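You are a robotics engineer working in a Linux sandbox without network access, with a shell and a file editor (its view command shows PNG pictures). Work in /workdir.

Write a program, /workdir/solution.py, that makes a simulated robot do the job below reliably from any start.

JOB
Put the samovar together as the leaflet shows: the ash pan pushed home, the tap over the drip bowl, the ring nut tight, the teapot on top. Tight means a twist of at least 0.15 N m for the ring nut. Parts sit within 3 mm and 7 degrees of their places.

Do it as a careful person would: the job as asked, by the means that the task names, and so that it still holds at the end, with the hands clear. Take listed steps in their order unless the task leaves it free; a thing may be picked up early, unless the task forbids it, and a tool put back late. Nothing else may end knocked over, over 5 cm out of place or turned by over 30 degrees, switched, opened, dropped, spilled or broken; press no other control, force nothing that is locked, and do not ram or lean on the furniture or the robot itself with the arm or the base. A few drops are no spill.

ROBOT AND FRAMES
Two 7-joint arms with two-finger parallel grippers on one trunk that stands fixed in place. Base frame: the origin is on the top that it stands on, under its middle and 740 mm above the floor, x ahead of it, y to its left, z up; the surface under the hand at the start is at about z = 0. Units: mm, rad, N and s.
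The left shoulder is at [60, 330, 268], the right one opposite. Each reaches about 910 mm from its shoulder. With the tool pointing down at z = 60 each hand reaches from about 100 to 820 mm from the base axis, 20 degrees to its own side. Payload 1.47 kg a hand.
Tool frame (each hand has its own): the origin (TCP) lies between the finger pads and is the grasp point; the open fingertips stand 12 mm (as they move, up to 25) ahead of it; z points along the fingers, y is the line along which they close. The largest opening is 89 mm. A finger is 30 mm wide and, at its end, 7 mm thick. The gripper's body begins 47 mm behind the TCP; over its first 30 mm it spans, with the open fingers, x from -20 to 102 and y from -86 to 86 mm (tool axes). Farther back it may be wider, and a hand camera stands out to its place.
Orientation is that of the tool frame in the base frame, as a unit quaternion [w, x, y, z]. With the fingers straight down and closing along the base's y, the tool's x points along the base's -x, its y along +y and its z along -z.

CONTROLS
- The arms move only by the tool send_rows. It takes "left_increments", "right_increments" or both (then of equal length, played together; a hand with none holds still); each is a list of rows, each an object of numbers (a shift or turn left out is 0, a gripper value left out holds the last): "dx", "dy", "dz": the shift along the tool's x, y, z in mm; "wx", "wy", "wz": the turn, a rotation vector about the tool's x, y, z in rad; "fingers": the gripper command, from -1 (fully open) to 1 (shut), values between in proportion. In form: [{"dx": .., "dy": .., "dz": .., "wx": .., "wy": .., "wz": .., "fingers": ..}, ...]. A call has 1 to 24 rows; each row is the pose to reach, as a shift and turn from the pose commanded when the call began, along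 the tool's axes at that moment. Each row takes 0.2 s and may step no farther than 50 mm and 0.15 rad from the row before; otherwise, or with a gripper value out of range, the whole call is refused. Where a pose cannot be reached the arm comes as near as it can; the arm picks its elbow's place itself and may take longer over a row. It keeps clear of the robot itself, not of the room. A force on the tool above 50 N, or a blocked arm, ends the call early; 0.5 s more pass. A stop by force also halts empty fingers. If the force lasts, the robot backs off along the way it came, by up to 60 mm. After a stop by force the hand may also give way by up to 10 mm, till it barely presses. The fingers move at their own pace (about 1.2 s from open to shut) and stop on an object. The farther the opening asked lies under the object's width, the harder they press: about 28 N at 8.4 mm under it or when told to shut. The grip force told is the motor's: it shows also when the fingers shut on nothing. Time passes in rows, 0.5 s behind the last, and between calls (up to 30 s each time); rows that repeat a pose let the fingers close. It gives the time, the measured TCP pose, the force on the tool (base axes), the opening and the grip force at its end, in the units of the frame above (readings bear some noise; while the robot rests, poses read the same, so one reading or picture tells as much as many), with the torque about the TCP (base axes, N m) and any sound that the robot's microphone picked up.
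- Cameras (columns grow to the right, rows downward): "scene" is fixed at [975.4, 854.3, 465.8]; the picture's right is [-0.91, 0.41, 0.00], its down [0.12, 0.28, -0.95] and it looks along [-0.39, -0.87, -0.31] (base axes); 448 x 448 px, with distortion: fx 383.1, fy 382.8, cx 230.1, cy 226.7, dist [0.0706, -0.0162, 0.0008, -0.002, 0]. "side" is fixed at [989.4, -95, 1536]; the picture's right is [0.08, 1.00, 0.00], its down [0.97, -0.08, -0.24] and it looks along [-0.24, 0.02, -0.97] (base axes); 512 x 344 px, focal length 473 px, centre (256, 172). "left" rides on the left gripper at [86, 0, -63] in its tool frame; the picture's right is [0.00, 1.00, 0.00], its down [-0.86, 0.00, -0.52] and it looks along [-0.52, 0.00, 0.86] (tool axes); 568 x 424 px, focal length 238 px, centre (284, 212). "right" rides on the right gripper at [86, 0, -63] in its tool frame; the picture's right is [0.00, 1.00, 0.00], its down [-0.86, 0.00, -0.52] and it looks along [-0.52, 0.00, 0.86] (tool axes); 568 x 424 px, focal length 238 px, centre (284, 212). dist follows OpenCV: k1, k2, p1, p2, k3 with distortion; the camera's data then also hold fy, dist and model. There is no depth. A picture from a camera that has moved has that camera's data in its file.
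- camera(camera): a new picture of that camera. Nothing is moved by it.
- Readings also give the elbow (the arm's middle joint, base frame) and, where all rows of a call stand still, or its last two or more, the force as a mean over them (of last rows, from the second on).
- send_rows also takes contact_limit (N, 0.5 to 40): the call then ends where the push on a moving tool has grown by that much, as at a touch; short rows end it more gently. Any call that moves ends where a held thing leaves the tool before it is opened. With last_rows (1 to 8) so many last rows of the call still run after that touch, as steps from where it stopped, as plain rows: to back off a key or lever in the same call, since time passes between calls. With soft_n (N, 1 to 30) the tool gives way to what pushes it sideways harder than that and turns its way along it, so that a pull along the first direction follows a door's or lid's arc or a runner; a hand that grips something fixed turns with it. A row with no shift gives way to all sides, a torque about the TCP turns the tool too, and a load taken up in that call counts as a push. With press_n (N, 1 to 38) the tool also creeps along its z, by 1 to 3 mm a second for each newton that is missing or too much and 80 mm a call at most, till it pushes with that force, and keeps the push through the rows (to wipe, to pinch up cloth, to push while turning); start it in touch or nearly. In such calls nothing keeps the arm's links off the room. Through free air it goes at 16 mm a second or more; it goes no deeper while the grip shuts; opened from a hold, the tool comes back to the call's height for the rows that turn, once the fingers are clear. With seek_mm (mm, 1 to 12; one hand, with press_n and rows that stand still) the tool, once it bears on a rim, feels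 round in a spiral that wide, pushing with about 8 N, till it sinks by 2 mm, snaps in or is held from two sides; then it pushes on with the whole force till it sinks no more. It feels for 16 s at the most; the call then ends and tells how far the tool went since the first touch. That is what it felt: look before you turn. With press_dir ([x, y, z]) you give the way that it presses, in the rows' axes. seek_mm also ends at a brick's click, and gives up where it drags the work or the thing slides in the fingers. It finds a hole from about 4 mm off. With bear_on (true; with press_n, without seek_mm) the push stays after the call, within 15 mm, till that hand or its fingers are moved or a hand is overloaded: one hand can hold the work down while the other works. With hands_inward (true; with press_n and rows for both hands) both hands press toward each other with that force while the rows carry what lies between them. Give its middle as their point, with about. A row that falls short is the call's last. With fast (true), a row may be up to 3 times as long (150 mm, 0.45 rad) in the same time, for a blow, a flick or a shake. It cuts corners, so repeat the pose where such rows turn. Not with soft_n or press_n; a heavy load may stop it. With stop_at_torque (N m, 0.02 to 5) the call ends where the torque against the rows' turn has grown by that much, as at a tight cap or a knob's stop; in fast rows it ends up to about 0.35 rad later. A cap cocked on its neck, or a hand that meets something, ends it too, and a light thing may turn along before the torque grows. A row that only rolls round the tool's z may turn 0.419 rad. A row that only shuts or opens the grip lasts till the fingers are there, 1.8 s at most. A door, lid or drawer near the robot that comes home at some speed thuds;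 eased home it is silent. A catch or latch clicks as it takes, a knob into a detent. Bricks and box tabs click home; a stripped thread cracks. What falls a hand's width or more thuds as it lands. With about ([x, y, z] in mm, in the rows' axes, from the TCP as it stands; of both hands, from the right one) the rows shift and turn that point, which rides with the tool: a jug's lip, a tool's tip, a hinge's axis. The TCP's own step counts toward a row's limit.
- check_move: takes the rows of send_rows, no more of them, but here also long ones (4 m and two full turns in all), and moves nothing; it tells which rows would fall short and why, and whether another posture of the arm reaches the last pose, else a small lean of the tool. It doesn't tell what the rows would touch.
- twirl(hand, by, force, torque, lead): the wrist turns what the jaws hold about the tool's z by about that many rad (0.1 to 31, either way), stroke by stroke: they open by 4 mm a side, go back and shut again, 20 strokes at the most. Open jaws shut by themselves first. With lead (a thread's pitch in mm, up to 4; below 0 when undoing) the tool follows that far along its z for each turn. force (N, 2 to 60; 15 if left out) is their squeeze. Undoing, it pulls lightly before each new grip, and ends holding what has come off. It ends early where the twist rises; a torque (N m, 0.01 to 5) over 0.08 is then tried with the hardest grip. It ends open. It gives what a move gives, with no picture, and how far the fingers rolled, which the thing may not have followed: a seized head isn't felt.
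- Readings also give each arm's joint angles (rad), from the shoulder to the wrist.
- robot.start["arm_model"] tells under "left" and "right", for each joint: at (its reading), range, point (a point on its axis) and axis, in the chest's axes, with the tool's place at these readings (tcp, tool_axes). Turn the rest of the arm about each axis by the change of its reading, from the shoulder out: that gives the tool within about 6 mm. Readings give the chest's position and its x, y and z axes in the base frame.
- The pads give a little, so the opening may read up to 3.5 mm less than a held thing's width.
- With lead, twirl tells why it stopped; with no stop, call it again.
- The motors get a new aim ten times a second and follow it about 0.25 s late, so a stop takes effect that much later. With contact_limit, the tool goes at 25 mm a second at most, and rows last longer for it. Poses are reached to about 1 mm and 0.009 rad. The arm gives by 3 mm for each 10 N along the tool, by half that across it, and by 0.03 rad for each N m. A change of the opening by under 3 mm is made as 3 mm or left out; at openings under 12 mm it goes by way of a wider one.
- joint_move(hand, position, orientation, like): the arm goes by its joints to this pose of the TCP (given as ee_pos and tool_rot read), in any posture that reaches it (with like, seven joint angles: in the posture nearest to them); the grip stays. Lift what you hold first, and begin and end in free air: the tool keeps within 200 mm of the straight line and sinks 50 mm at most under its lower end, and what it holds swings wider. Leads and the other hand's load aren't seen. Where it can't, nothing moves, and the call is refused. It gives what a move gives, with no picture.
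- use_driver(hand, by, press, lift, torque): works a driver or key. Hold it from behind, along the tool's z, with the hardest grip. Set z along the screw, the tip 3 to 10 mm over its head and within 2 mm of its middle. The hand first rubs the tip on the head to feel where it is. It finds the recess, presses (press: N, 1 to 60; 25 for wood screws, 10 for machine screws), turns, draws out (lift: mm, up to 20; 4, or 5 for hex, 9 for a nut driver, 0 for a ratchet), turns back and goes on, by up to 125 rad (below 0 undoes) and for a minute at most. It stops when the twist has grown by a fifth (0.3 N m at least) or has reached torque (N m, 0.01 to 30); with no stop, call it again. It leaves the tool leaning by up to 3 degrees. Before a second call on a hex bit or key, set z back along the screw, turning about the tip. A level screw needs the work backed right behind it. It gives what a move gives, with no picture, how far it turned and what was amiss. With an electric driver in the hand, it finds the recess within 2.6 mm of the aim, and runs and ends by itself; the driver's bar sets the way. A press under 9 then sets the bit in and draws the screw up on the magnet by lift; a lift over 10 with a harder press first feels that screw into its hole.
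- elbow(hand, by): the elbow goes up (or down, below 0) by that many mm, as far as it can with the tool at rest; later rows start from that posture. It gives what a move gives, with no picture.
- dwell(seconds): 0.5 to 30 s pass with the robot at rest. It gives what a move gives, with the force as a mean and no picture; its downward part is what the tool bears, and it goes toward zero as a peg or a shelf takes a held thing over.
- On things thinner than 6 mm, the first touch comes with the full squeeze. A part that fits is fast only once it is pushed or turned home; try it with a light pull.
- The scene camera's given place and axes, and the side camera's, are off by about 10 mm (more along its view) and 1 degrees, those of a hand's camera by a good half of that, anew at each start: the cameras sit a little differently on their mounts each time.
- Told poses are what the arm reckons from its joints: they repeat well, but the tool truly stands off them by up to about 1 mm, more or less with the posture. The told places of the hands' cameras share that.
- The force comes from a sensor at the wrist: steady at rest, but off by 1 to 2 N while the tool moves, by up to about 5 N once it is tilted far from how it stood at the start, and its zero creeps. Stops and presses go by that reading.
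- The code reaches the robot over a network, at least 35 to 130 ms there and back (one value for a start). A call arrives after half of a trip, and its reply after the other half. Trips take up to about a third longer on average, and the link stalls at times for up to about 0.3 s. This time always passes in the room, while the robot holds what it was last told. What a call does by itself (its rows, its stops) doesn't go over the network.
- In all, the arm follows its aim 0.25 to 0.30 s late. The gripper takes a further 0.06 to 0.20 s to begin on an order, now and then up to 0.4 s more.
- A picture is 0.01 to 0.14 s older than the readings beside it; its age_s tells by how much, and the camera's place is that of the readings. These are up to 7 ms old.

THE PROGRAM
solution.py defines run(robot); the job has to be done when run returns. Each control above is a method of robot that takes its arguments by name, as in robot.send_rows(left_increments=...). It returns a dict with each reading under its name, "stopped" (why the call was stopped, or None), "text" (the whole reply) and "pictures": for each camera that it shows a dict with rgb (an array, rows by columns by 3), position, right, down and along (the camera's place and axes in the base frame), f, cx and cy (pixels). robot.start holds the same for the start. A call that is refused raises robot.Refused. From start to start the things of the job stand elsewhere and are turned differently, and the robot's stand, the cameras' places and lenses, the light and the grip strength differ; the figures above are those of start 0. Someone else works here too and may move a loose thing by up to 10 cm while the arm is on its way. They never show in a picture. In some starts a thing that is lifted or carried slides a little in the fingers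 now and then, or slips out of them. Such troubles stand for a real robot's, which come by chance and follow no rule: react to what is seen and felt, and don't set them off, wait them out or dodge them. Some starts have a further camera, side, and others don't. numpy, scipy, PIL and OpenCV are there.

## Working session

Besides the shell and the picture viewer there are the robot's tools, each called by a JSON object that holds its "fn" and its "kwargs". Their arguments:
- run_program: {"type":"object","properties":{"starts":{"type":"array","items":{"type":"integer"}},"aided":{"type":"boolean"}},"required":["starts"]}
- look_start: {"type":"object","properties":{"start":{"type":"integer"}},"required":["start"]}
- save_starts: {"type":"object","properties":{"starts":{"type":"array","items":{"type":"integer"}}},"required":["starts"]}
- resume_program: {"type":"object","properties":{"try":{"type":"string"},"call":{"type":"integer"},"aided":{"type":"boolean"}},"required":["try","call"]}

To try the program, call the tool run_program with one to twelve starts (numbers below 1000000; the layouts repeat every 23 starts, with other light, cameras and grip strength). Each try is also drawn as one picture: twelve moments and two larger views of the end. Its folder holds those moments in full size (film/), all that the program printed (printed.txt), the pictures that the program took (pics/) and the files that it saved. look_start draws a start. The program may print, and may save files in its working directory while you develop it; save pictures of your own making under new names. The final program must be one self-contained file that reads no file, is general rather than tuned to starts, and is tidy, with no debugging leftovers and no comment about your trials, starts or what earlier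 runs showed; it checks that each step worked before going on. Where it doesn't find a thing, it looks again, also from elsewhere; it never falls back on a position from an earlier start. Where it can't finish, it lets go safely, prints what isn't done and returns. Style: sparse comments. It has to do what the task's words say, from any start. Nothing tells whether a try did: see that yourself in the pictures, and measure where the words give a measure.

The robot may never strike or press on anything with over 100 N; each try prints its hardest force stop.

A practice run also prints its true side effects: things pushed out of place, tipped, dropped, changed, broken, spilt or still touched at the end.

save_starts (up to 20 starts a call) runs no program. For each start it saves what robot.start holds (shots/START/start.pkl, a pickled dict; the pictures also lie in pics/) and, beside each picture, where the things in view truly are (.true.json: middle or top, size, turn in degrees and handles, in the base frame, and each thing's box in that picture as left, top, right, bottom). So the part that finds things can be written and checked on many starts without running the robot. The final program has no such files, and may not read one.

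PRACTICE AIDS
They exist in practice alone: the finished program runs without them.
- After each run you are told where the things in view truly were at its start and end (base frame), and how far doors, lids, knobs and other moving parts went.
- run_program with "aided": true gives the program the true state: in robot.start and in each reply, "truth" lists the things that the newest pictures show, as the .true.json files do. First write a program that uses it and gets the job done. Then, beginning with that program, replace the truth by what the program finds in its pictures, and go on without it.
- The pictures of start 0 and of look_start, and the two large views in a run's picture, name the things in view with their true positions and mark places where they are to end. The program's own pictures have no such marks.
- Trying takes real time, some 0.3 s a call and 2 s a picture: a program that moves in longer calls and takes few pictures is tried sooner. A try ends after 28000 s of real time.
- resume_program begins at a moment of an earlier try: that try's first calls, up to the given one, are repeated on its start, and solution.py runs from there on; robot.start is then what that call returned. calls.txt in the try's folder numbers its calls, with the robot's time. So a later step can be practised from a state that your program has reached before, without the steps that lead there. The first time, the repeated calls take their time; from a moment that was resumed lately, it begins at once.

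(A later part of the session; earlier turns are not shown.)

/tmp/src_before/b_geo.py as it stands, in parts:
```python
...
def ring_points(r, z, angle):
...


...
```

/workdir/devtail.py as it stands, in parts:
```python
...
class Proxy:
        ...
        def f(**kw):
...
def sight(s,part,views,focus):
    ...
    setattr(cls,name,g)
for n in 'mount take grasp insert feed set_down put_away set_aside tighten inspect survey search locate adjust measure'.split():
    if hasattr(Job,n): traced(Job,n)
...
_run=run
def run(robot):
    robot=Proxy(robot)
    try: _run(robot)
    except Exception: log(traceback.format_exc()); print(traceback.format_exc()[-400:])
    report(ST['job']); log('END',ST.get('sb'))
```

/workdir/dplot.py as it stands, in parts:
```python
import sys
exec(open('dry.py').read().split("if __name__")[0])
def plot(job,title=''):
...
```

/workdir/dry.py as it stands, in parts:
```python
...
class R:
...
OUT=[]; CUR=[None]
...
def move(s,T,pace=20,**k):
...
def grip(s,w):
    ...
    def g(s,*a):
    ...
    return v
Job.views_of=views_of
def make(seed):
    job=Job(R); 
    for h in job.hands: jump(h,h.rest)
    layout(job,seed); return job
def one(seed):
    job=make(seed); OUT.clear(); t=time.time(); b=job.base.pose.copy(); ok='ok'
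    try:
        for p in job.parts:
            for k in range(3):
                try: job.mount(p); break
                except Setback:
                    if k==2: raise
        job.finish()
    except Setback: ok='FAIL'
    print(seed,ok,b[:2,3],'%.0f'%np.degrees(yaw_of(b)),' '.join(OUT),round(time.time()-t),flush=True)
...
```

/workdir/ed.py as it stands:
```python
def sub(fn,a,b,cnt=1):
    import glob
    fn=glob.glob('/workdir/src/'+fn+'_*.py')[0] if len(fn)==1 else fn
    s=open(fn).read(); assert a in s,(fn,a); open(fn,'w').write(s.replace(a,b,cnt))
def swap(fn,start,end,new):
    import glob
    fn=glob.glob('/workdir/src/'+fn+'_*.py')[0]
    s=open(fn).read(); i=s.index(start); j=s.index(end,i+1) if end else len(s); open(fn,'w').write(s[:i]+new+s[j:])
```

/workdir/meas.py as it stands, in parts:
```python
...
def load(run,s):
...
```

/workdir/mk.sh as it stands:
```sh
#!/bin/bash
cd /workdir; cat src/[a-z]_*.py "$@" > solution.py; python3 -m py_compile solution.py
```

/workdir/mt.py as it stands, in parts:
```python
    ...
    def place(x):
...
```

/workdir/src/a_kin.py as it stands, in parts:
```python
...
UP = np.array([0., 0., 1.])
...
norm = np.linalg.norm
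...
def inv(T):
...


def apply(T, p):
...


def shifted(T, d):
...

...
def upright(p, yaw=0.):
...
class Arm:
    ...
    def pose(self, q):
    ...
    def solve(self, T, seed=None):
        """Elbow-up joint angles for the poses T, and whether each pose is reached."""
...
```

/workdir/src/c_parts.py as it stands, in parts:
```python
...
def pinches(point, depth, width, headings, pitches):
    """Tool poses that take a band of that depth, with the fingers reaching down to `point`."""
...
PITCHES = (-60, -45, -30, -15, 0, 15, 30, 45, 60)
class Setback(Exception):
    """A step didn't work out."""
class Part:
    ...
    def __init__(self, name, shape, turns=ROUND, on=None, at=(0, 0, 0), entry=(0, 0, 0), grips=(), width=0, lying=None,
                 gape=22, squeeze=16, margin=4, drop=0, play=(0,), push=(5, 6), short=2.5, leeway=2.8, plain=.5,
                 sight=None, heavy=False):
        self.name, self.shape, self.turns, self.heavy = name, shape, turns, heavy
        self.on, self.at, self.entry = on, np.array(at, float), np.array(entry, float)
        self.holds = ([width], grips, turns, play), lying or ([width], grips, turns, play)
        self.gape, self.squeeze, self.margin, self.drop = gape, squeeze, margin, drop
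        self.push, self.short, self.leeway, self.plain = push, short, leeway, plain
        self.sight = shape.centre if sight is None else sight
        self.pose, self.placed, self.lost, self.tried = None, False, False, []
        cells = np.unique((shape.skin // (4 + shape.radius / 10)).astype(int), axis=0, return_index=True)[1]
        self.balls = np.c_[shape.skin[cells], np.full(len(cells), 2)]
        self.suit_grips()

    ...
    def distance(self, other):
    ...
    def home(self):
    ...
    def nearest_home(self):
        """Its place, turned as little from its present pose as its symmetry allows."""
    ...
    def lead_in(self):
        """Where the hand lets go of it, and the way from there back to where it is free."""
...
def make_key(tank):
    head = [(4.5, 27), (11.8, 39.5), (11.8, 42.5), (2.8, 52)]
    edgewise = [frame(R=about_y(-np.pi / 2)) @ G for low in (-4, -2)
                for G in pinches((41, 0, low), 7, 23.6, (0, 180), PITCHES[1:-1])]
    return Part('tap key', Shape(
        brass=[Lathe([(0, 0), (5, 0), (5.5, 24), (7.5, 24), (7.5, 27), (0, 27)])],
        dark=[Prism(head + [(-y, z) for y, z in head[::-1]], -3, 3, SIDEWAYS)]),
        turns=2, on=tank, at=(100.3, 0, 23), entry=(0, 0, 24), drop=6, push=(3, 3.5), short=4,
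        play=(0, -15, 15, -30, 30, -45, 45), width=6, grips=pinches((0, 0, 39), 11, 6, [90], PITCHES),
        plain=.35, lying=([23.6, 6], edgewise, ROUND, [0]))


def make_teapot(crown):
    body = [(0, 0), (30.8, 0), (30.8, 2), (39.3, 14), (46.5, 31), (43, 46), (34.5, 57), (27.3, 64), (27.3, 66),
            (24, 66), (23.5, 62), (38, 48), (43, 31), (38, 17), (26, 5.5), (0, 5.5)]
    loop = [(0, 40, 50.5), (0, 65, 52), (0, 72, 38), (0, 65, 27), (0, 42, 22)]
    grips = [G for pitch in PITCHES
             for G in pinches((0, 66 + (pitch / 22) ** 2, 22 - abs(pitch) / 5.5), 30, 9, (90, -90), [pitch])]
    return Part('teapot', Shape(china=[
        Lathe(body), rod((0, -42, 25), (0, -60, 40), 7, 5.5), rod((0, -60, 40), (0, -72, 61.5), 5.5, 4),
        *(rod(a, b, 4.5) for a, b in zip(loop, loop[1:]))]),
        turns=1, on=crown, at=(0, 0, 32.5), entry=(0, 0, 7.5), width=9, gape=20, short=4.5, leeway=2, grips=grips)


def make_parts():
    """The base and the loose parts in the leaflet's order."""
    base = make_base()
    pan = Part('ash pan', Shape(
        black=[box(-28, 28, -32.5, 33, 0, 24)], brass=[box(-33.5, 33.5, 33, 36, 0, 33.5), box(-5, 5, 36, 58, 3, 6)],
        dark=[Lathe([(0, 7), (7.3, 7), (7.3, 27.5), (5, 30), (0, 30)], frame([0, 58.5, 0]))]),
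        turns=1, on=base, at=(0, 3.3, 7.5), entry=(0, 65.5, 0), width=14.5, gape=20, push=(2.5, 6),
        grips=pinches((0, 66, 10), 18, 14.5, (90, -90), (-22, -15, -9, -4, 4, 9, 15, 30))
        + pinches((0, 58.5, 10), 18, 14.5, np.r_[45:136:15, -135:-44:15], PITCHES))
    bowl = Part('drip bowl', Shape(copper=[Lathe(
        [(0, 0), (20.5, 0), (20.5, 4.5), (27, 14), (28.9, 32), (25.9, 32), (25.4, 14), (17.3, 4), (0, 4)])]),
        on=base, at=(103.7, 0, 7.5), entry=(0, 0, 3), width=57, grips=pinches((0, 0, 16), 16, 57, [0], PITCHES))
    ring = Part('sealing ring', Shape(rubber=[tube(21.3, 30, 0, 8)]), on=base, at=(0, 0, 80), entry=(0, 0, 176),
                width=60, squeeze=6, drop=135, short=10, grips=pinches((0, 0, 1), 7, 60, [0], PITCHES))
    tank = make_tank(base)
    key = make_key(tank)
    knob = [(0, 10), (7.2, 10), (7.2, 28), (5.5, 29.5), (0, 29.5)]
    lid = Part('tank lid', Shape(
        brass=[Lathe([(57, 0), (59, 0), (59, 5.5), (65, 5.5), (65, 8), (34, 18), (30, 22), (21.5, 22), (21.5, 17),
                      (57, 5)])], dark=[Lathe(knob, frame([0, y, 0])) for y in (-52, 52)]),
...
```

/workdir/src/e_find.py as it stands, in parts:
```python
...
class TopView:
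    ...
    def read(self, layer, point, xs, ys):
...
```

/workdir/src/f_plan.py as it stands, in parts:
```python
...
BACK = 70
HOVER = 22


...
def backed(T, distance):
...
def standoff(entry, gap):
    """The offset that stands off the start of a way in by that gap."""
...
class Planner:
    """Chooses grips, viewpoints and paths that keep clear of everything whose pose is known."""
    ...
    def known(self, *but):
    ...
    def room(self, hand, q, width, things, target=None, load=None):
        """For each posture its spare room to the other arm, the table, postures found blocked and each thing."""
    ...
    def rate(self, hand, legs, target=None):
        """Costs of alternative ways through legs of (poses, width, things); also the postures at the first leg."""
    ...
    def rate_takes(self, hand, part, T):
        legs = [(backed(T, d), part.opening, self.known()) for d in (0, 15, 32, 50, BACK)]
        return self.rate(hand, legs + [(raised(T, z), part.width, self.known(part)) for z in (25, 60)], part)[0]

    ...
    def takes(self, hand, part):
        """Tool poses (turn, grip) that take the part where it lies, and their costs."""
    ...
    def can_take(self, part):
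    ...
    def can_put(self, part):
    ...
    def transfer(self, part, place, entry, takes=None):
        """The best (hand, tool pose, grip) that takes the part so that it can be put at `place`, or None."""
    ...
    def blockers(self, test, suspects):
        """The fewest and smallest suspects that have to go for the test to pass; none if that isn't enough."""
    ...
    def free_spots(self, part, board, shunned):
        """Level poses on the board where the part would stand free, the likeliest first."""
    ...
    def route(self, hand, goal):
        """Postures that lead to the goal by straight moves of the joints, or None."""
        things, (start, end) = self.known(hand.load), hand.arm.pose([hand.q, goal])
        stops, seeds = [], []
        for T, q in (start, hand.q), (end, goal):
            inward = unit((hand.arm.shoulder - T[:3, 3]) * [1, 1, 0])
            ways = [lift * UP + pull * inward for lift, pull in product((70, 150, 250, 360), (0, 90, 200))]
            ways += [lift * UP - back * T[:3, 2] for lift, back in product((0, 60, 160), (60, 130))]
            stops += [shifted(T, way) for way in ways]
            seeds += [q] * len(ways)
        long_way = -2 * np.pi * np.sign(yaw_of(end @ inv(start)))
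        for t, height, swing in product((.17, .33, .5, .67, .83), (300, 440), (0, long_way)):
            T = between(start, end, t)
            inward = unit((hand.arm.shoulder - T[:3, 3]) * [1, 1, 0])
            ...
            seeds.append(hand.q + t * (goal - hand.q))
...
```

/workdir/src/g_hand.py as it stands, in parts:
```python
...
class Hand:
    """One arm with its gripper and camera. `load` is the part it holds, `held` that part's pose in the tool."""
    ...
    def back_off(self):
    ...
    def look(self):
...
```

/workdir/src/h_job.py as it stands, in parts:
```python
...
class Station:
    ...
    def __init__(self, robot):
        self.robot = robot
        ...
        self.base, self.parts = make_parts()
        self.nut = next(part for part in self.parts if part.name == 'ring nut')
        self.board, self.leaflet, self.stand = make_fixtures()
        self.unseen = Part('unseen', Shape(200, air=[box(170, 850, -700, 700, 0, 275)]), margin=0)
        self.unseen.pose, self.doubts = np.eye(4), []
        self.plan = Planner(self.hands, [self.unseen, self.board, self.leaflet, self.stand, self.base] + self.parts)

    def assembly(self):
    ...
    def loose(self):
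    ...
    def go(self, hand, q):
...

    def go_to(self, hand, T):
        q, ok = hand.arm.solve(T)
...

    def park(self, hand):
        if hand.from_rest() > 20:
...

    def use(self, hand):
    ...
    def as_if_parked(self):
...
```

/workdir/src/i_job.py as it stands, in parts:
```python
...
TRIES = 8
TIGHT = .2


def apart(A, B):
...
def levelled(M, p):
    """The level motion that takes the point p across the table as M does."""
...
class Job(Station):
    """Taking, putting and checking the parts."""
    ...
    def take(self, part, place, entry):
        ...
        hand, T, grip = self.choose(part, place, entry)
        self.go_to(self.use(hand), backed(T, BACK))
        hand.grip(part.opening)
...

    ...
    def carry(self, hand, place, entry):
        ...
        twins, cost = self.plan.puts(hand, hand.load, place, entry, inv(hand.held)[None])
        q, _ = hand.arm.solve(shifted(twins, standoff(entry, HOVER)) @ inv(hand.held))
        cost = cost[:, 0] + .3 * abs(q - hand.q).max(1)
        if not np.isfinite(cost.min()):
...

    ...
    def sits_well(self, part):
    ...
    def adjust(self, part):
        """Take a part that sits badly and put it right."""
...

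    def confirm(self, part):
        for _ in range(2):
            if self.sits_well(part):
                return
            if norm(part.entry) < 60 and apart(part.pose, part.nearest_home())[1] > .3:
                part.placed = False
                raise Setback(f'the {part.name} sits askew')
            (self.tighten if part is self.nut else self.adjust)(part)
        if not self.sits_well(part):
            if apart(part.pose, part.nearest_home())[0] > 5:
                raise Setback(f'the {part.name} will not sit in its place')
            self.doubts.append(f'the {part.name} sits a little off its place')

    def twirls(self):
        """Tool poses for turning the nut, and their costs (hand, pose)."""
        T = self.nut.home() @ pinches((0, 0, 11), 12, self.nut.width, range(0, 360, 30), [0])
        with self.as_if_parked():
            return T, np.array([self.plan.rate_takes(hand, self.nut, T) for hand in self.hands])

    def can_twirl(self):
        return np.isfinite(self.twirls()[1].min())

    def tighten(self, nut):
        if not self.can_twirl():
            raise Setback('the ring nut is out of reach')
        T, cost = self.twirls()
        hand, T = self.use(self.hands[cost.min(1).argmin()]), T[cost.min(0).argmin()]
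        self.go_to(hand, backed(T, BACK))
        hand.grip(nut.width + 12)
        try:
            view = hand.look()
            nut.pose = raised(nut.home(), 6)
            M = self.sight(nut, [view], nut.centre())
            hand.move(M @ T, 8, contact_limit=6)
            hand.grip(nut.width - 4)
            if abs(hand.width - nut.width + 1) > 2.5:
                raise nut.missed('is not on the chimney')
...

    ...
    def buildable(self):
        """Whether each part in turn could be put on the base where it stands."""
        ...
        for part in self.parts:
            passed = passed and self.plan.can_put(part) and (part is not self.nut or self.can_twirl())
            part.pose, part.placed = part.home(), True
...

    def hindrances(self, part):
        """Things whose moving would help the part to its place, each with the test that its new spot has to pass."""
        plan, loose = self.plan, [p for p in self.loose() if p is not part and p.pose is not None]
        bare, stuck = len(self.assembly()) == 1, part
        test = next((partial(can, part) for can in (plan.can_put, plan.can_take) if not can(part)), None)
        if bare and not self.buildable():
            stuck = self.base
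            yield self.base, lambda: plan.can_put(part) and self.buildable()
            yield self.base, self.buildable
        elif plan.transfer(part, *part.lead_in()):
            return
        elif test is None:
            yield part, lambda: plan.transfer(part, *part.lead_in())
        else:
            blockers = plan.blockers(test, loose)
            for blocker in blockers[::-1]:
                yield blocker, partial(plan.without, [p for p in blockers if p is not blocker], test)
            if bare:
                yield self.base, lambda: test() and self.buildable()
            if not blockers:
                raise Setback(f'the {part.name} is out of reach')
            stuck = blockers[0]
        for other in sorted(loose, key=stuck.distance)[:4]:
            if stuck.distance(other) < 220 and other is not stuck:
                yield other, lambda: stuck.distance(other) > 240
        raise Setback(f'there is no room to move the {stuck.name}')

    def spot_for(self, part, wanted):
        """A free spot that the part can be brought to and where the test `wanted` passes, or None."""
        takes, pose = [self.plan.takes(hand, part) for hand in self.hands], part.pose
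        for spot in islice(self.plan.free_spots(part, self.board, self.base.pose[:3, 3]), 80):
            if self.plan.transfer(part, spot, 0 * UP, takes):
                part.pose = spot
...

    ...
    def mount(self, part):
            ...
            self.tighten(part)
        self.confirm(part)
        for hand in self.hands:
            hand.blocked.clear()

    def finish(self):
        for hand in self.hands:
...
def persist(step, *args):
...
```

```bash
cd /workdir; cat > dbg.py <<'E'
import sys,traceback
exec(open('dplot.py').read().split("if __name__")[0].replace("exec(open('dry.py').read().split(\"","")) if 0 else exec(open('dry.py').read().split("if __name__")[0])
_route=Planner.route
def route(s,hand,goal):
    r=_route(s,hand,goal)
    if r is None:
        th=s.known(hand.load); g=s.room(hand,np.array([hand.q,goal]),hand.width,th,load=hand.load); names=['arm','table']+[t.name for t in th]
        print('NOROUTE',[f.name for f in traceback.extract_stack()[-6:-1]],hand.name,hand.width,hand.pose[:3,3],s.hands[0].arm.pose(goal)[0][:3,3] if 0 else hand.arm.pose(goal)[0][:3,3],'q',np.round(hand.q,1).tolist(),np.round(goal,1).tolist(),[(names[x.argmin()],round(x.min())) for x in g])
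        pickle.dump((hand.name,hand.q,goal,hand.width,[(t.pose,t.placed) for t in s.things],[h.q for h in s.hands],hand.load and hand.load.name,hand.held),open(f'/tmp/nr{SEED}.pkl','wb'))
        raise SystemExit
    return r
Planner.route=route
for SEED in eval(sys.argv[1]):
    try: one(SEED)
    except SystemExit: pass
E
export OMP_NUM_THREADS=1 OPENBLAS_NUM_THREADS=1; timeout 300 python3 dbg.py "[6,26]" > o1.txt 2>&1 & timeout 300 python3 dbg.py "[33,43]" > o2.txt 2>&1; wait; cut -c1-400 o1.txt o2.txt
```

```text
NOROUTE ['g', 'mount', 'insert', 'carry', 'go'] right 4.5 [ 513. -208.  139.] [651. -77. 236.] q [0.2, 0.2, 0.0, 2.1, 0.3, 1.0, 1.1] [0.3, 0.5, 0.0, 1.3, 0.3, 1.2, 1.8] [('samovar tank', 5), ('samovar tank', 19)]
NOROUTE ['g', 'mount', 'insert', 'carry', 'go'] right 4.5 [ 607. -229.  140.] [ 701. -128.  237.] q [-0.0, 0.6, 0.0, 1.5, 0.4, 1.4, 0.8] [0.1, 0.7, 0.0, 1.2, 0.5, 1.3, 1.6] [('samovar tank', 0), ('samovar tank', 19)]
NOROUTE ['g', 'mount', 'insert', 'carry', 'go'] right 4.5 [ 601. -268.  140.] [ 645. -158.  237.] q [-0.1, 0.3, 0.0, 2.1, 0.7, 0.8, 1.4] [0.1, 0.4, 0.0, 1.5, 0.6, 1.2, 1.5] [('samovar tank', 2), ('samovar tank', 19)]
NOROUTE ['g', 'mount', 'insert', 'carry', 'go'] right 8.0 [ 540. -376.  189.] [ 390. -140.  407.] q [2.0, -1.8, -1.1, 2.4, 1.1, -1.6, -2.3] [1.0, -0.4, 0.0, 2.1, -0.8, 1.6, 1.8] [('leaflet', -61), ('samovar base', 20)]
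```

```bash
cd /workdir; python3 - <<'E'
from ed import *
sub('f','''            ways += [lift * UP - back * T[:3, 2] for lift, back in product((0, 60, 160), (60, 130))]
''','''            ways += [lift * UP - back * T[:3, 2] for lift, back in product((0, 100), (60, 130))]
            ways += list(ring_points(65, 25, np.arange(6) * np.pi / 3))
''')
E
cat > dbg2.py <<'E'
exec(open('dry.py').read().split("if __name__")[0])
def mv(s,T,pace=20,**k):
    q0=s.q; n=len(OUT); move(s,T)
    if len(OUT)>n: print('unreach',np.round(q0,2).tolist(),np.round(s.q,2).tolist(),T[:3,3],np.round(T[:3,2],2).tolist(),s.arm.limits.round(2).tolist()); raise SystemExit
    return True
Hand.move=mv
one(43)
E
cat > dbg3.py <<'E'
exec(open('dplot.py').read().split("if __name__=='__main__':\n    ims")[0])
job=make(int(sys.argv[1])); ims=[plot(job)]
_sa=Job.set_aside
def sa(s,p,spot):
    _sa(s,p,spot); pan=s.parts[0]
    with s.as_if_parked(): b=[x.name for x in s.plan.blockers(partial(s.plan.can_put,pan),s.loose()[1:])]; print(p.name,s.plan.can_put(pan),s.plan.can_take(pan),b,[x.name for x in s.plan.blockers(partial(s.plan.can_take,pan),s.loose()[1:])],flush=True)
    ims.append(plot(s,p.name))
    if len(ims)==4: cv2.imwrite('v/d.png',np.vstack([np.hstack(ims[:2]),np.hstack(ims[2:])])); raise SystemExit
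Job.set_aside=sa
job.mount(job.parts[0])
E
export OMP_NUM_THREADS=1 OPENBLAS_NUM_THREADS=1; (timeout 300 python3 dbg2.py; timeout 300 python3 dbg.py "[6,26,33]") > o1.txt 2>&1 & timeout 400 python3 dbg3.py 39 > o2.txt 2>&1; wait; cut -c1-400 o1.txt o2.txt
```

```text
unreach [1.95, -1.97, -1.17, 2.41, 0.88, -1.61, -2.46] [1.94, -1.97, -1.17, 2.42, 0.94, -1.61, -2.34] [ 540. -376.  144.] [0.7, 0.1, -0.71] [[-3.05, 3.05], [-2.02, 2.06], [-3.05, 3.05], [-0.05, 3.16], [-3.05, 3.05], [-1.66, 3.11], [-3.05, 3.05]]
6 ok [551. -75.] 0  52
26 ok [ 601. -125.] 0  59
33 ok [ 716. -143.] 63 M:base M:bowl 58
samovar tank True True [] []
teapot False True ['teapot'] []
teapot True True [] []
```

View /workdir/v/d.png

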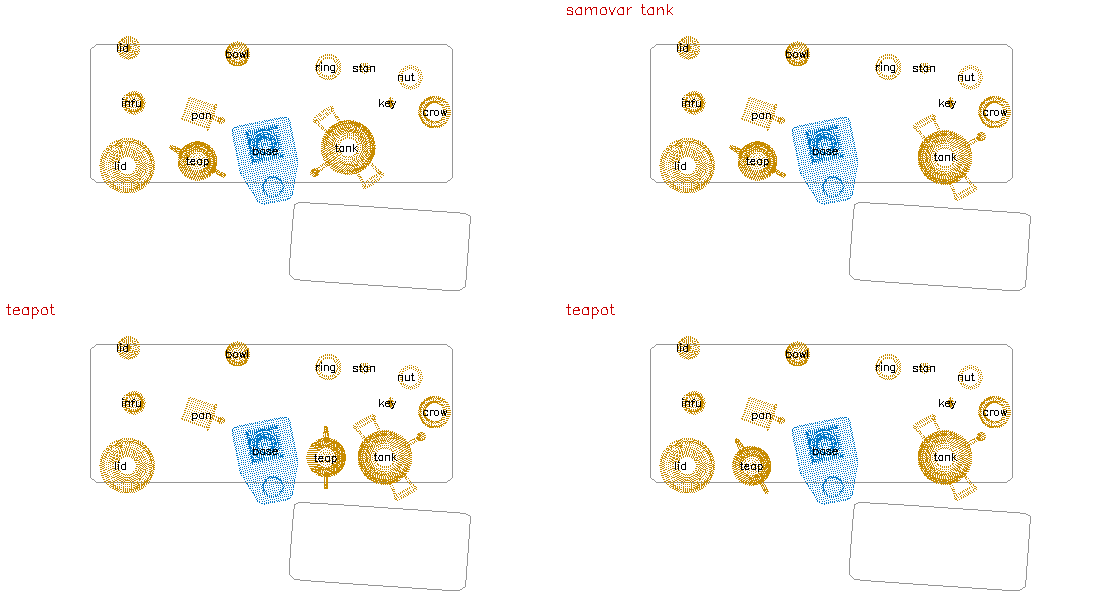

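```bash
cd /workdir; python3 - <<'E'
from ed import *
swap('i','    def hindrances','    def spot_for','''    def hindrances(self, part):
        """Things whose moving would help the part to its place, each with the test that its new spot has to pass."""
        plan, loose = self.plan, [p for p in self.loose() if p is not part and p.pose is not None]
        bare, direct = len(self.assembly()) == 1, lambda: plan.transfer(part, *part.lead_in())
        if bare and not self.buildable():
            stuck = self.base
            yield stuck, lambda: plan.can_put(part) and self.buildable()
            yield stuck, self.buildable
        elif direct():
            return
        else:
            stuck = part
            yield part, direct
            for test in direct, lambda: plan.can_put(part) and plan.can_take(part):
                blockers = plan.blockers(test, loose)
                for stuck in blockers[::-1]:
                    yield stuck, partial(plan.without, [p for p in blockers if p is not stuck], test)
            if bare:
                yield self.base, lambda: direct() and self.buildable()
        for other in sorted(loose, key=stuck.distance):
            if 0 < stuck.distance(other) < 220:
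                yield other, lambda: min(other.distance(stuck), other.distance(self.base)) > 220
        raise Setback(f'the {part.name} is out of reach')

''')
sub('i','''        takes, pose = [self.plan.takes(hand, part) for hand in self.hands], part.pose
        for spot in islice(self.plan.free_spots(part, self.board, self.base.pose[:3, 3]), 80):
''','''        takes, pose = [self.plan.takes(hand, part) for hand in self.hands], part.pose
        for spot in islice(self.plan.free_spots(part, self.board, self.base.pose[:3, 3]), 80):
''')
swap('h','    def go_to(','    def park(','''    def approach(self, hand, T):
        """Bring the hand to where a straight move leads to the pose."""
        q, ok = hand.arm.solve(backed(T, BACK), hand.arm.solve(T)[0])
        if not ok[0]:
            raise Setback('out of reach')
        self.go(self.use(hand), q[0])

''')
sub('i','self.go_to(self.use(hand), backed(T, BACK))','self.approach(hand, T)',5)
sub('i','''        hand, T = self.use(self.hands[cost.min(1).argmin()]), T[cost.min(0).argmin()]
        self.go_to(hand, backed(T, BACK))
''','''        hand, T = self.hands[cost.min(1).argmin()], T[cost.min(0).argmin()]
        self.approach(hand, T)
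''')
sub('i','''        q, _ = hand.arm.solve(shifted(twins, standoff(entry, HOVER)) @ inv(hand.held))
''','''        T = twins @ inv(hand.held)
        q, _ = hand.arm.solve(shifted(T, standoff(entry, HOVER)), hand.arm.solve(T)[0])
''')
E
grep -n go_to src/*; export OMP_NUM_THREADS=1 OPENBLAS_NUM_THREADS=1; timeout 570 python3 dry.py "[43,39,0]" > o1.txt 2>&1 & timeout 570 python3 dry.py "[82,73]" > o2.txt 2>&1; wait; cut -c1-400 o1.txt o2.txt
```

```text
43 ok [436. -97.] 33 M:pan 54
39 ok [557. -58.] -169 M:tank M:base M:teapot 134
0 FAIL [601. -75.] 0 M:bowl M:ring M:infuser <ash pan: the ash pan is out of reach> <ash pan: the ash pan is out of reach> <ash pan: the ash pan is out of reach> 52
82 ok [702. 236.] -115 M:base M:base 82
73 ok [ 667. -130.] 164 M:key M:tank M:base 173
```

```bash
cd /workdir; python3 - <<'E'
from ed import *
sub('c','sight=None, heavy=False):\n        self.name, self.shape, self.turns, self.heavy = name, shape, turns, heavy','sight=None, heavy=False, exposed=False):\n        self.name, self.shape, self.turns, self.heavy, self.exposed = name, shape, turns, heavy, exposed')
sub('c','entry=(0, 0, 24), drop=6, push=(3, 3.5), short=4,','entry=(0, 0, 24), drop=3.5, push=(3, 3.5), short=5, exposed=True,')
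sub('c','width=14.5, gape=20, push=(2.5, 6),','width=14.5, gape=20, push=(2.5, 6), exposed=True,')
sub('c','width=57, grips=pinches((0, 0, 16), 16, 57, [0], PITCHES))','width=57, exposed=True,\n        grips=pinches((0, 0, 16), 16, 57, [0], PITCHES))')
sub('c','short=4.5, leeway=2, grips=grips)','drop=1, short=4, leeway=2,\n        grips=grips)')
sub('h',"        self.nut = next(part for part in self.parts if part.name == 'ring nut')\n","        self.tank, self.nut = (part for part in self.parts if part.name in ('samovar tank', 'ring nut'))\n")
sub('h',"np.eye(4), []","np.eye(4), set()")
swap('i','    def confirm(','    def twirls(','''    def confirm(self, part):
        self.doubts.discard(part.name)
        for _ in range(2):
            if self.sits_well(part):
                return
            if norm(part.entry) < 60 and apart(part.pose, part.nearest_home())[1] > .3:
                part.placed = False
                raise Setback(f'the {part.name} sits askew')
            (self.tighten if part is self.nut else self.adjust)(part)
        if not self.sits_well(part):
            if apart(part.pose, part.nearest_home())[0] > 5:
                raise Setback(f'the {part.name} will not sit in its place')
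            self.doubts.add(part.name)

    def easiest(self, T, width, target):
        """The (hand, tool pose) that gets most easily to one of the poses with that opening, or None."""
        legs = [(backed(T, d), width, self.plan.known()) for d in APPROACH]
        with self.as_if_parked():
            cost = np.array([self.plan.rate(hand, legs, target)[0] for hand in self.hands])
        return (self.hands[cost.min(1).argmin()], T[cost.min(0).argmin()]) if np.isfinite(cost.min()) else None

    def centre_tap(self, tank):
        """Bring the tap right over the bowl by closing the fingers on it."""
        choice = self.easiest(tank.home() @ pinches(TAP, 12, 20, (0, 180), PITCHES[2:-2]), 44, tank)
        if choice and abs(apply(inv(tank.home()) @ tank.pose, TAP)[1]) > 1.5:
            hand, T = choice
            self.approach(hand, T)
            hand.grip(44)
            M = self.sight(tank, [hand.look()], apply(self.base.pose, TAP))
            if hand.move(levelled(M, T[:3, 3]) @ T, 8, contact_limit=5):
                hand.grip(17)
                hand.grip(44)
            hand.back_off()
            self.confirm(tank)

''')
swap('i','    def twirls(','        self.approach(hand, T)\n        hand.grip(nut.width + 12)','''    def nut_grip(self):
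        nut = self.nut
        return self.easiest(nut.home() @ pinches((0, 0, 11), 12, nut.width, range(0, 360, 30), [0]), nut.opening, nut)

    def tighten(self, nut):
        choice = self.nut_grip()
        if choice is None:
            raise Setback('the ring nut is out of reach')
        hand, T = choice
''')
sub('i','(part is not self.nut or self.can_twirl())','(part is not self.nut or self.nut_grip())')
sub('i','''        self.confirm(part)
        for hand in self.hands:
''','''        self.confirm(part)
        if part is self.tank:
            self.centre_tap(part)
        for hand in self.hands:
''')
sub('i','TIGHT = .2\n','TIGHT = .2\nTAP = 100, 0, 33\n')
sub('f','HOVER = 22\n','APPROACH = 0, 15, 32, 50, BACK\nHOVER = 22\n')
sub('f','for d in (0, 15, 32, 50, BACK)]','for d in APPROACH]')
swap('i','def run(robot):',None,'''def run(robot):
    job = Job(robot)
    # what lies open is looked at once more at the end, as the later steps shake it
    steps = job.parts + [part for part in job.parts if part.exposed]
    try:
        persist(job.survey)
        while steps:
            persist(job.mount, steps[0])
            steps.pop(0)
    except Setback as setback:
        left = [part.name for part in job.parts if part is steps[0] or not part.placed]
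        print(f'Stopped: {setback}. Not done: {", ".join(left)}.')
    job.finish()
    for name in job.doubts:
        print(f'In doubt: the {name} sits a little off its place.')
''')
sub('devtail.py',"adjust measure'","adjust measure centre_tap'")
sub('dry.py',"        job.finish()","""        for p in job.parts:
            if p.exposed:
                job.mount(p)
                if p.name=='tap key':
                    try: job.adjust(p)
                    except Setback as e: OUT.append(f'<adj {e}>')
        job.finish()""")
sub('dry.py',"Job.views_of=views_of","""Job.views_of=views_of
_ct=Job.centre_tap
def ct(s,t):
    t.pose=t.pose@upright((0,0,0),.03); n=[0]; g=Hand.back_off
    Hand.back_off=lambda h:(n.append(1),g(h)); _ct(s,t); Hand.back_off=g; t.pose=t.home()
    if len(n)==1: OUT.append('notap')
Job.centre_tap=ct""")
E
./mk.sh devtail.py; export OMP_NUM_THREADS=1 OPENBLAS_NUM_THREADS=1; timeout 570 python3 dry.py "[1,2,3]" > o1.txt 2>&1 & timeout 570 python3 dry.py "[4,5,7]" > o2.txt 2>&1; wait; cut -c1-400 o1.txt o2.txt
```

```text
1 FAIL [551. -75.] 0 M:ring M:teapot <ash pan: the ash pan is out of reach> <ash pan: the ash pan is out of reach> <ash pan: the ash pan is out of reach> 110
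2 FAIL [ 601. -125.] 0 M:ring M:key M:teapot <ash pan: the ash pan is out of reach> <ash pan: the ash pan is out of reach> <ash pan: the ash pan is out of reach> 136
3 FAIL [ 727. -114.] -176 M:lid M:ring <ash pan: the ash pan is out of reach> <ash pan: the ash pan is out of reach> <ash pan: the ash pan is out of reach> 136
4 FAIL [456. 176.] -2 M:bowl M:teapot M:tank <ash pan: the ash pan is out of reach> <ash pan: the ash pan is out of reach> <ash pan: the ash pan is out of reach> 134
5 FAIL [551. -25.] 0 M:ring M:teapot M:infuser <ash pan: the ash pan is out of reach> <ash pan: the ash pan is out of reach> <ash pan: the ash pan is out of reach> 232
```

```bash
cd /workdir; ls; wc -l src/*; cat mk.sh; cat dry.py
```

```text
__pycache__
ba2.py
ba_mounts.pkl
ba_test.py
bm.pkl
bm.py
bm0.py
cal.py
d4
d5
dbg.py
dbg2.py
dbg3.py
dev.py
devdrop.py
devtail.py
dimfit.py
dplot.py
dry.py
e1.py
e2.py
e3.py
ed.py
fing.pkl
fing_fit.py
fs.py
idx.pkl
idx.py
ja.py
kh.py
kin_test.py
lg.sh
lib0.py
log.txt
meas.py
mk.sh
mont.py
mt.py
mv.py
o1.txt
o2.txt
offl.py
pics
plan_test.py
pres.py
runs
shapes0.py
shots
show2.py
sl.py
sm.py
solution.py
src
src_v1
start0
t.py
t1.py
t2.py
t3.py
tp.py
tr.py
truth_all.txt
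ts.py
v
vw.py
zoom.py
  163 src/a_kin.py
  192 src/b_geo.py
  234 src/c_parts.py
  135 src/d_see.py
  185 src/e_find.py
  259 src/f_plan.py
  191 src/g_hand.py
  223 src/h_job.py
  467 src/i_job.py
 2049 total
#!/bin/bash
cd /workdir; cat src/[a-z]_*.py "$@" > solution.py; python3 -m py_compile solution.py
"""Kinematic dry run on made-up layouts, with perfect perception."""
import glob,pickle,sys,time,types
for f in sorted(glob.glob('src/[a-z]_*.py')): exec(open(f).read())
np.set_printoptions(precision=0,suppress=True,linewidth=200)
S=pickle.load(open('shots/0/start.pkl','rb'))
NOM={'samovar base':(13,0,42.2,0),'ash pan':(15,162,0,16.7),'drip bowl':(110,140,0,0),'sealing ring':(110,-135,0,0),'samovar tank':(-67,-215,23,0),'tap key':(108,-222,0,0),'tank lid':(-90,355,0,0),'ring nut':(110,-340,0,0),'crown':(-50,-420,0,0),'teapot':(-100,186,0,0),'infuser':(50,280,0,0),'teapot lid':(110,340,0,0)}
REACH={'drip bowl':260,'sealing ring':250,'tap key':250,'ring nut':130,'ash pan':170,'infuser':160,'teapot lid':150,'samovar base':130}
def layout(job,seed):
    rng=np.random.default_rng(seed)
    B=job.board.pose=frame([rng.choice([530,580,580,630]),rng.choice([-175,-175,-125,-125,-75,-75,-25,175]),0])
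    job.stand.pose=B@frame(job.stand.at); job.unseen.pose=None
    job.leaflet.pose=B@upright((-320+rng.uniform(-30,35),-243+rng.uniform(-20,20),0),rad(rng.uniform(-10,10)))
    P=[job.base]+job.parts
    def at(p,x,y,yaw):
        R=about_z(yaw); off=abs(x)>182 or abs(y)>445
        return B@frame(np.array([x,y,0 if off else 12])-R@[*NOM[p.name][2:],0],R)
    for p in P: p.pose=at(p,*NOM[p.name][:2],0)
    def free(p,T):
        a=apply(T,p.balls[:,:3])[:,:2]
        for o in P+[job.leaflet,job.stand]:
            if o is p or (o is job.stand and p.name=='tap key'): continue
            h=cv2.convexHull(apply(o.pose,o.balls[:,:3])[:,:2].astype(np.float32))
            if max(cv2.pointPolygonTest(h,(float(u),float(v)),True) for u,v in cv2.convexHull(a.astype(np.float32))[:,0])>-18 or norm((o.centre()-apply(T,p.shape.centre))[:2])<p.shape.radius: return False
        return True
    for p in [P[i] for i in rng.permutation(len(P))]+[job.base]*(seed%2):
        big=p.shape.radius>100
        for _ in range(25 if not big else 6 if p is not job.base or seed%2==0 else 80):
            r=REACH.get(p.name,100); x,y=np.array(NOM[p.name][:2])+rng.uniform(-r,r,2)
            if abs(x)>(120 if big else 158) or abs(y)>(480 if p.name=='crown' else 420): continue
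            T=at(p,x,y,rng.uniform(-np.pi,np.pi))
            if free(p,T): p.pose=T; break
class R:
    start=S
    class Refused(Exception): pass
OUT=[]; CUR=[None]
def jump(s,q): s.q=q; s.pose=s.arm.pose(q)[0]; return True
def move(s,T,pace=20,**k):
    q,ok=s.arm.solve(T,s.q)
    if not ok[0]: OUT.append('unreach')
    s.q,s.pose=q[0],T; return True
def grip(s,w):
    p=s.load or CUR[0]; s.width=max(w,p.width-1.5) if p else w
Hand.jump,Hand.move,Hand.grip=jump,move,grip
Hand.look=lambda s:types.SimpleNamespace(eye=apply(s.pose,MOUNT[:3,3]))
Hand.twirl=Hand.resists=lambda *a:True
Job.settle=lambda s,p,v,st:(st,.6 if v else 0)
Job.refit=lambda s,p,v,give=None,start=None,**k:(p.pose if start is None else start,.6 if v else 0)
def check_load(s,h,v): h.load.pose=h.load_pose()
Job.check_load=check_load; Job.sight=lambda *a:np.eye(4); Job.own_edges=lambda *a:1
def search(s,p): p.lost=False
Job.search=search; Job.survey=lambda s:None
def wrap_(name,before=None):
    f=getattr(Job,name)
    def g(s,*a):
        if before: before(s,*a)
        try: return f(s,*a)
        except Setback as e:
            if name=='mount': OUT.append(f'<{a[0].name}: {e}>')
            raise
        finally:
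            if name in('grasp','tighten'): CUR[0]=None
            if name=='set_aside': a[0].pose=upright([*a[0].pose[:2,3],12],yaw_of(a[0].pose))
    setattr(Job,name,g)
wrap_('grasp',lambda s,p,*a:CUR.__setitem__(0,p)); wrap_('tighten',lambda s,p:CUR.__setitem__(0,p)); wrap_('mount')
wrap_('set_aside',lambda s,p,w:OUT.append('M:'+p.name.split()[-1]))
_vo=Job.views_of
def views_of(s,p,*a):
    v=_vo(s,p,*a)
    if len(v)<2: OUT.append(f'views{len(v)}:{p.name}')
    return v
Job.views_of=views_of
_ct=Job.centre_tap
def ct(s,t):
    t.pose=t.pose@upright((0,0,0),.03); n=[0]; g=Hand.back_off
    Hand.back_off=lambda h:(n.append(1),g(h)); _ct(s,t); Hand.back_off=g; t.pose=t.home()
    if len(n)==1: OUT.append('notap')
Job.centre_tap=ct
def make(seed):
    job=Job(R); 
    for h in job.hands: jump(h,h.rest)
    layout(job,seed); return job
def one(seed):
    job=make(seed); OUT.clear(); t=time.time(); b=job.base.pose.copy(); ok='ok'
    try:
        for p in job.parts:
            for k in range(3):
                try: job.mount(p); break
                except Setback:
                    if k==2: raise
        for p in job.parts:
            if p.exposed:
                job.mount(p)
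                if p.name=='tap key':
                    try: job.adjust(p)
                    except Setback as e: OUT.append(f'<adj {e}>')
        job.finish()
    except Setback: ok='FAIL'
    print(seed,ok,b[:2,3],'%.0f'%np.degrees(yaw_of(b)),' '.join(OUT),round(time.time()-t),flush=True)
if __name__=='__main__':
    for seed in eval(sys.argv[1]): one(seed)
```

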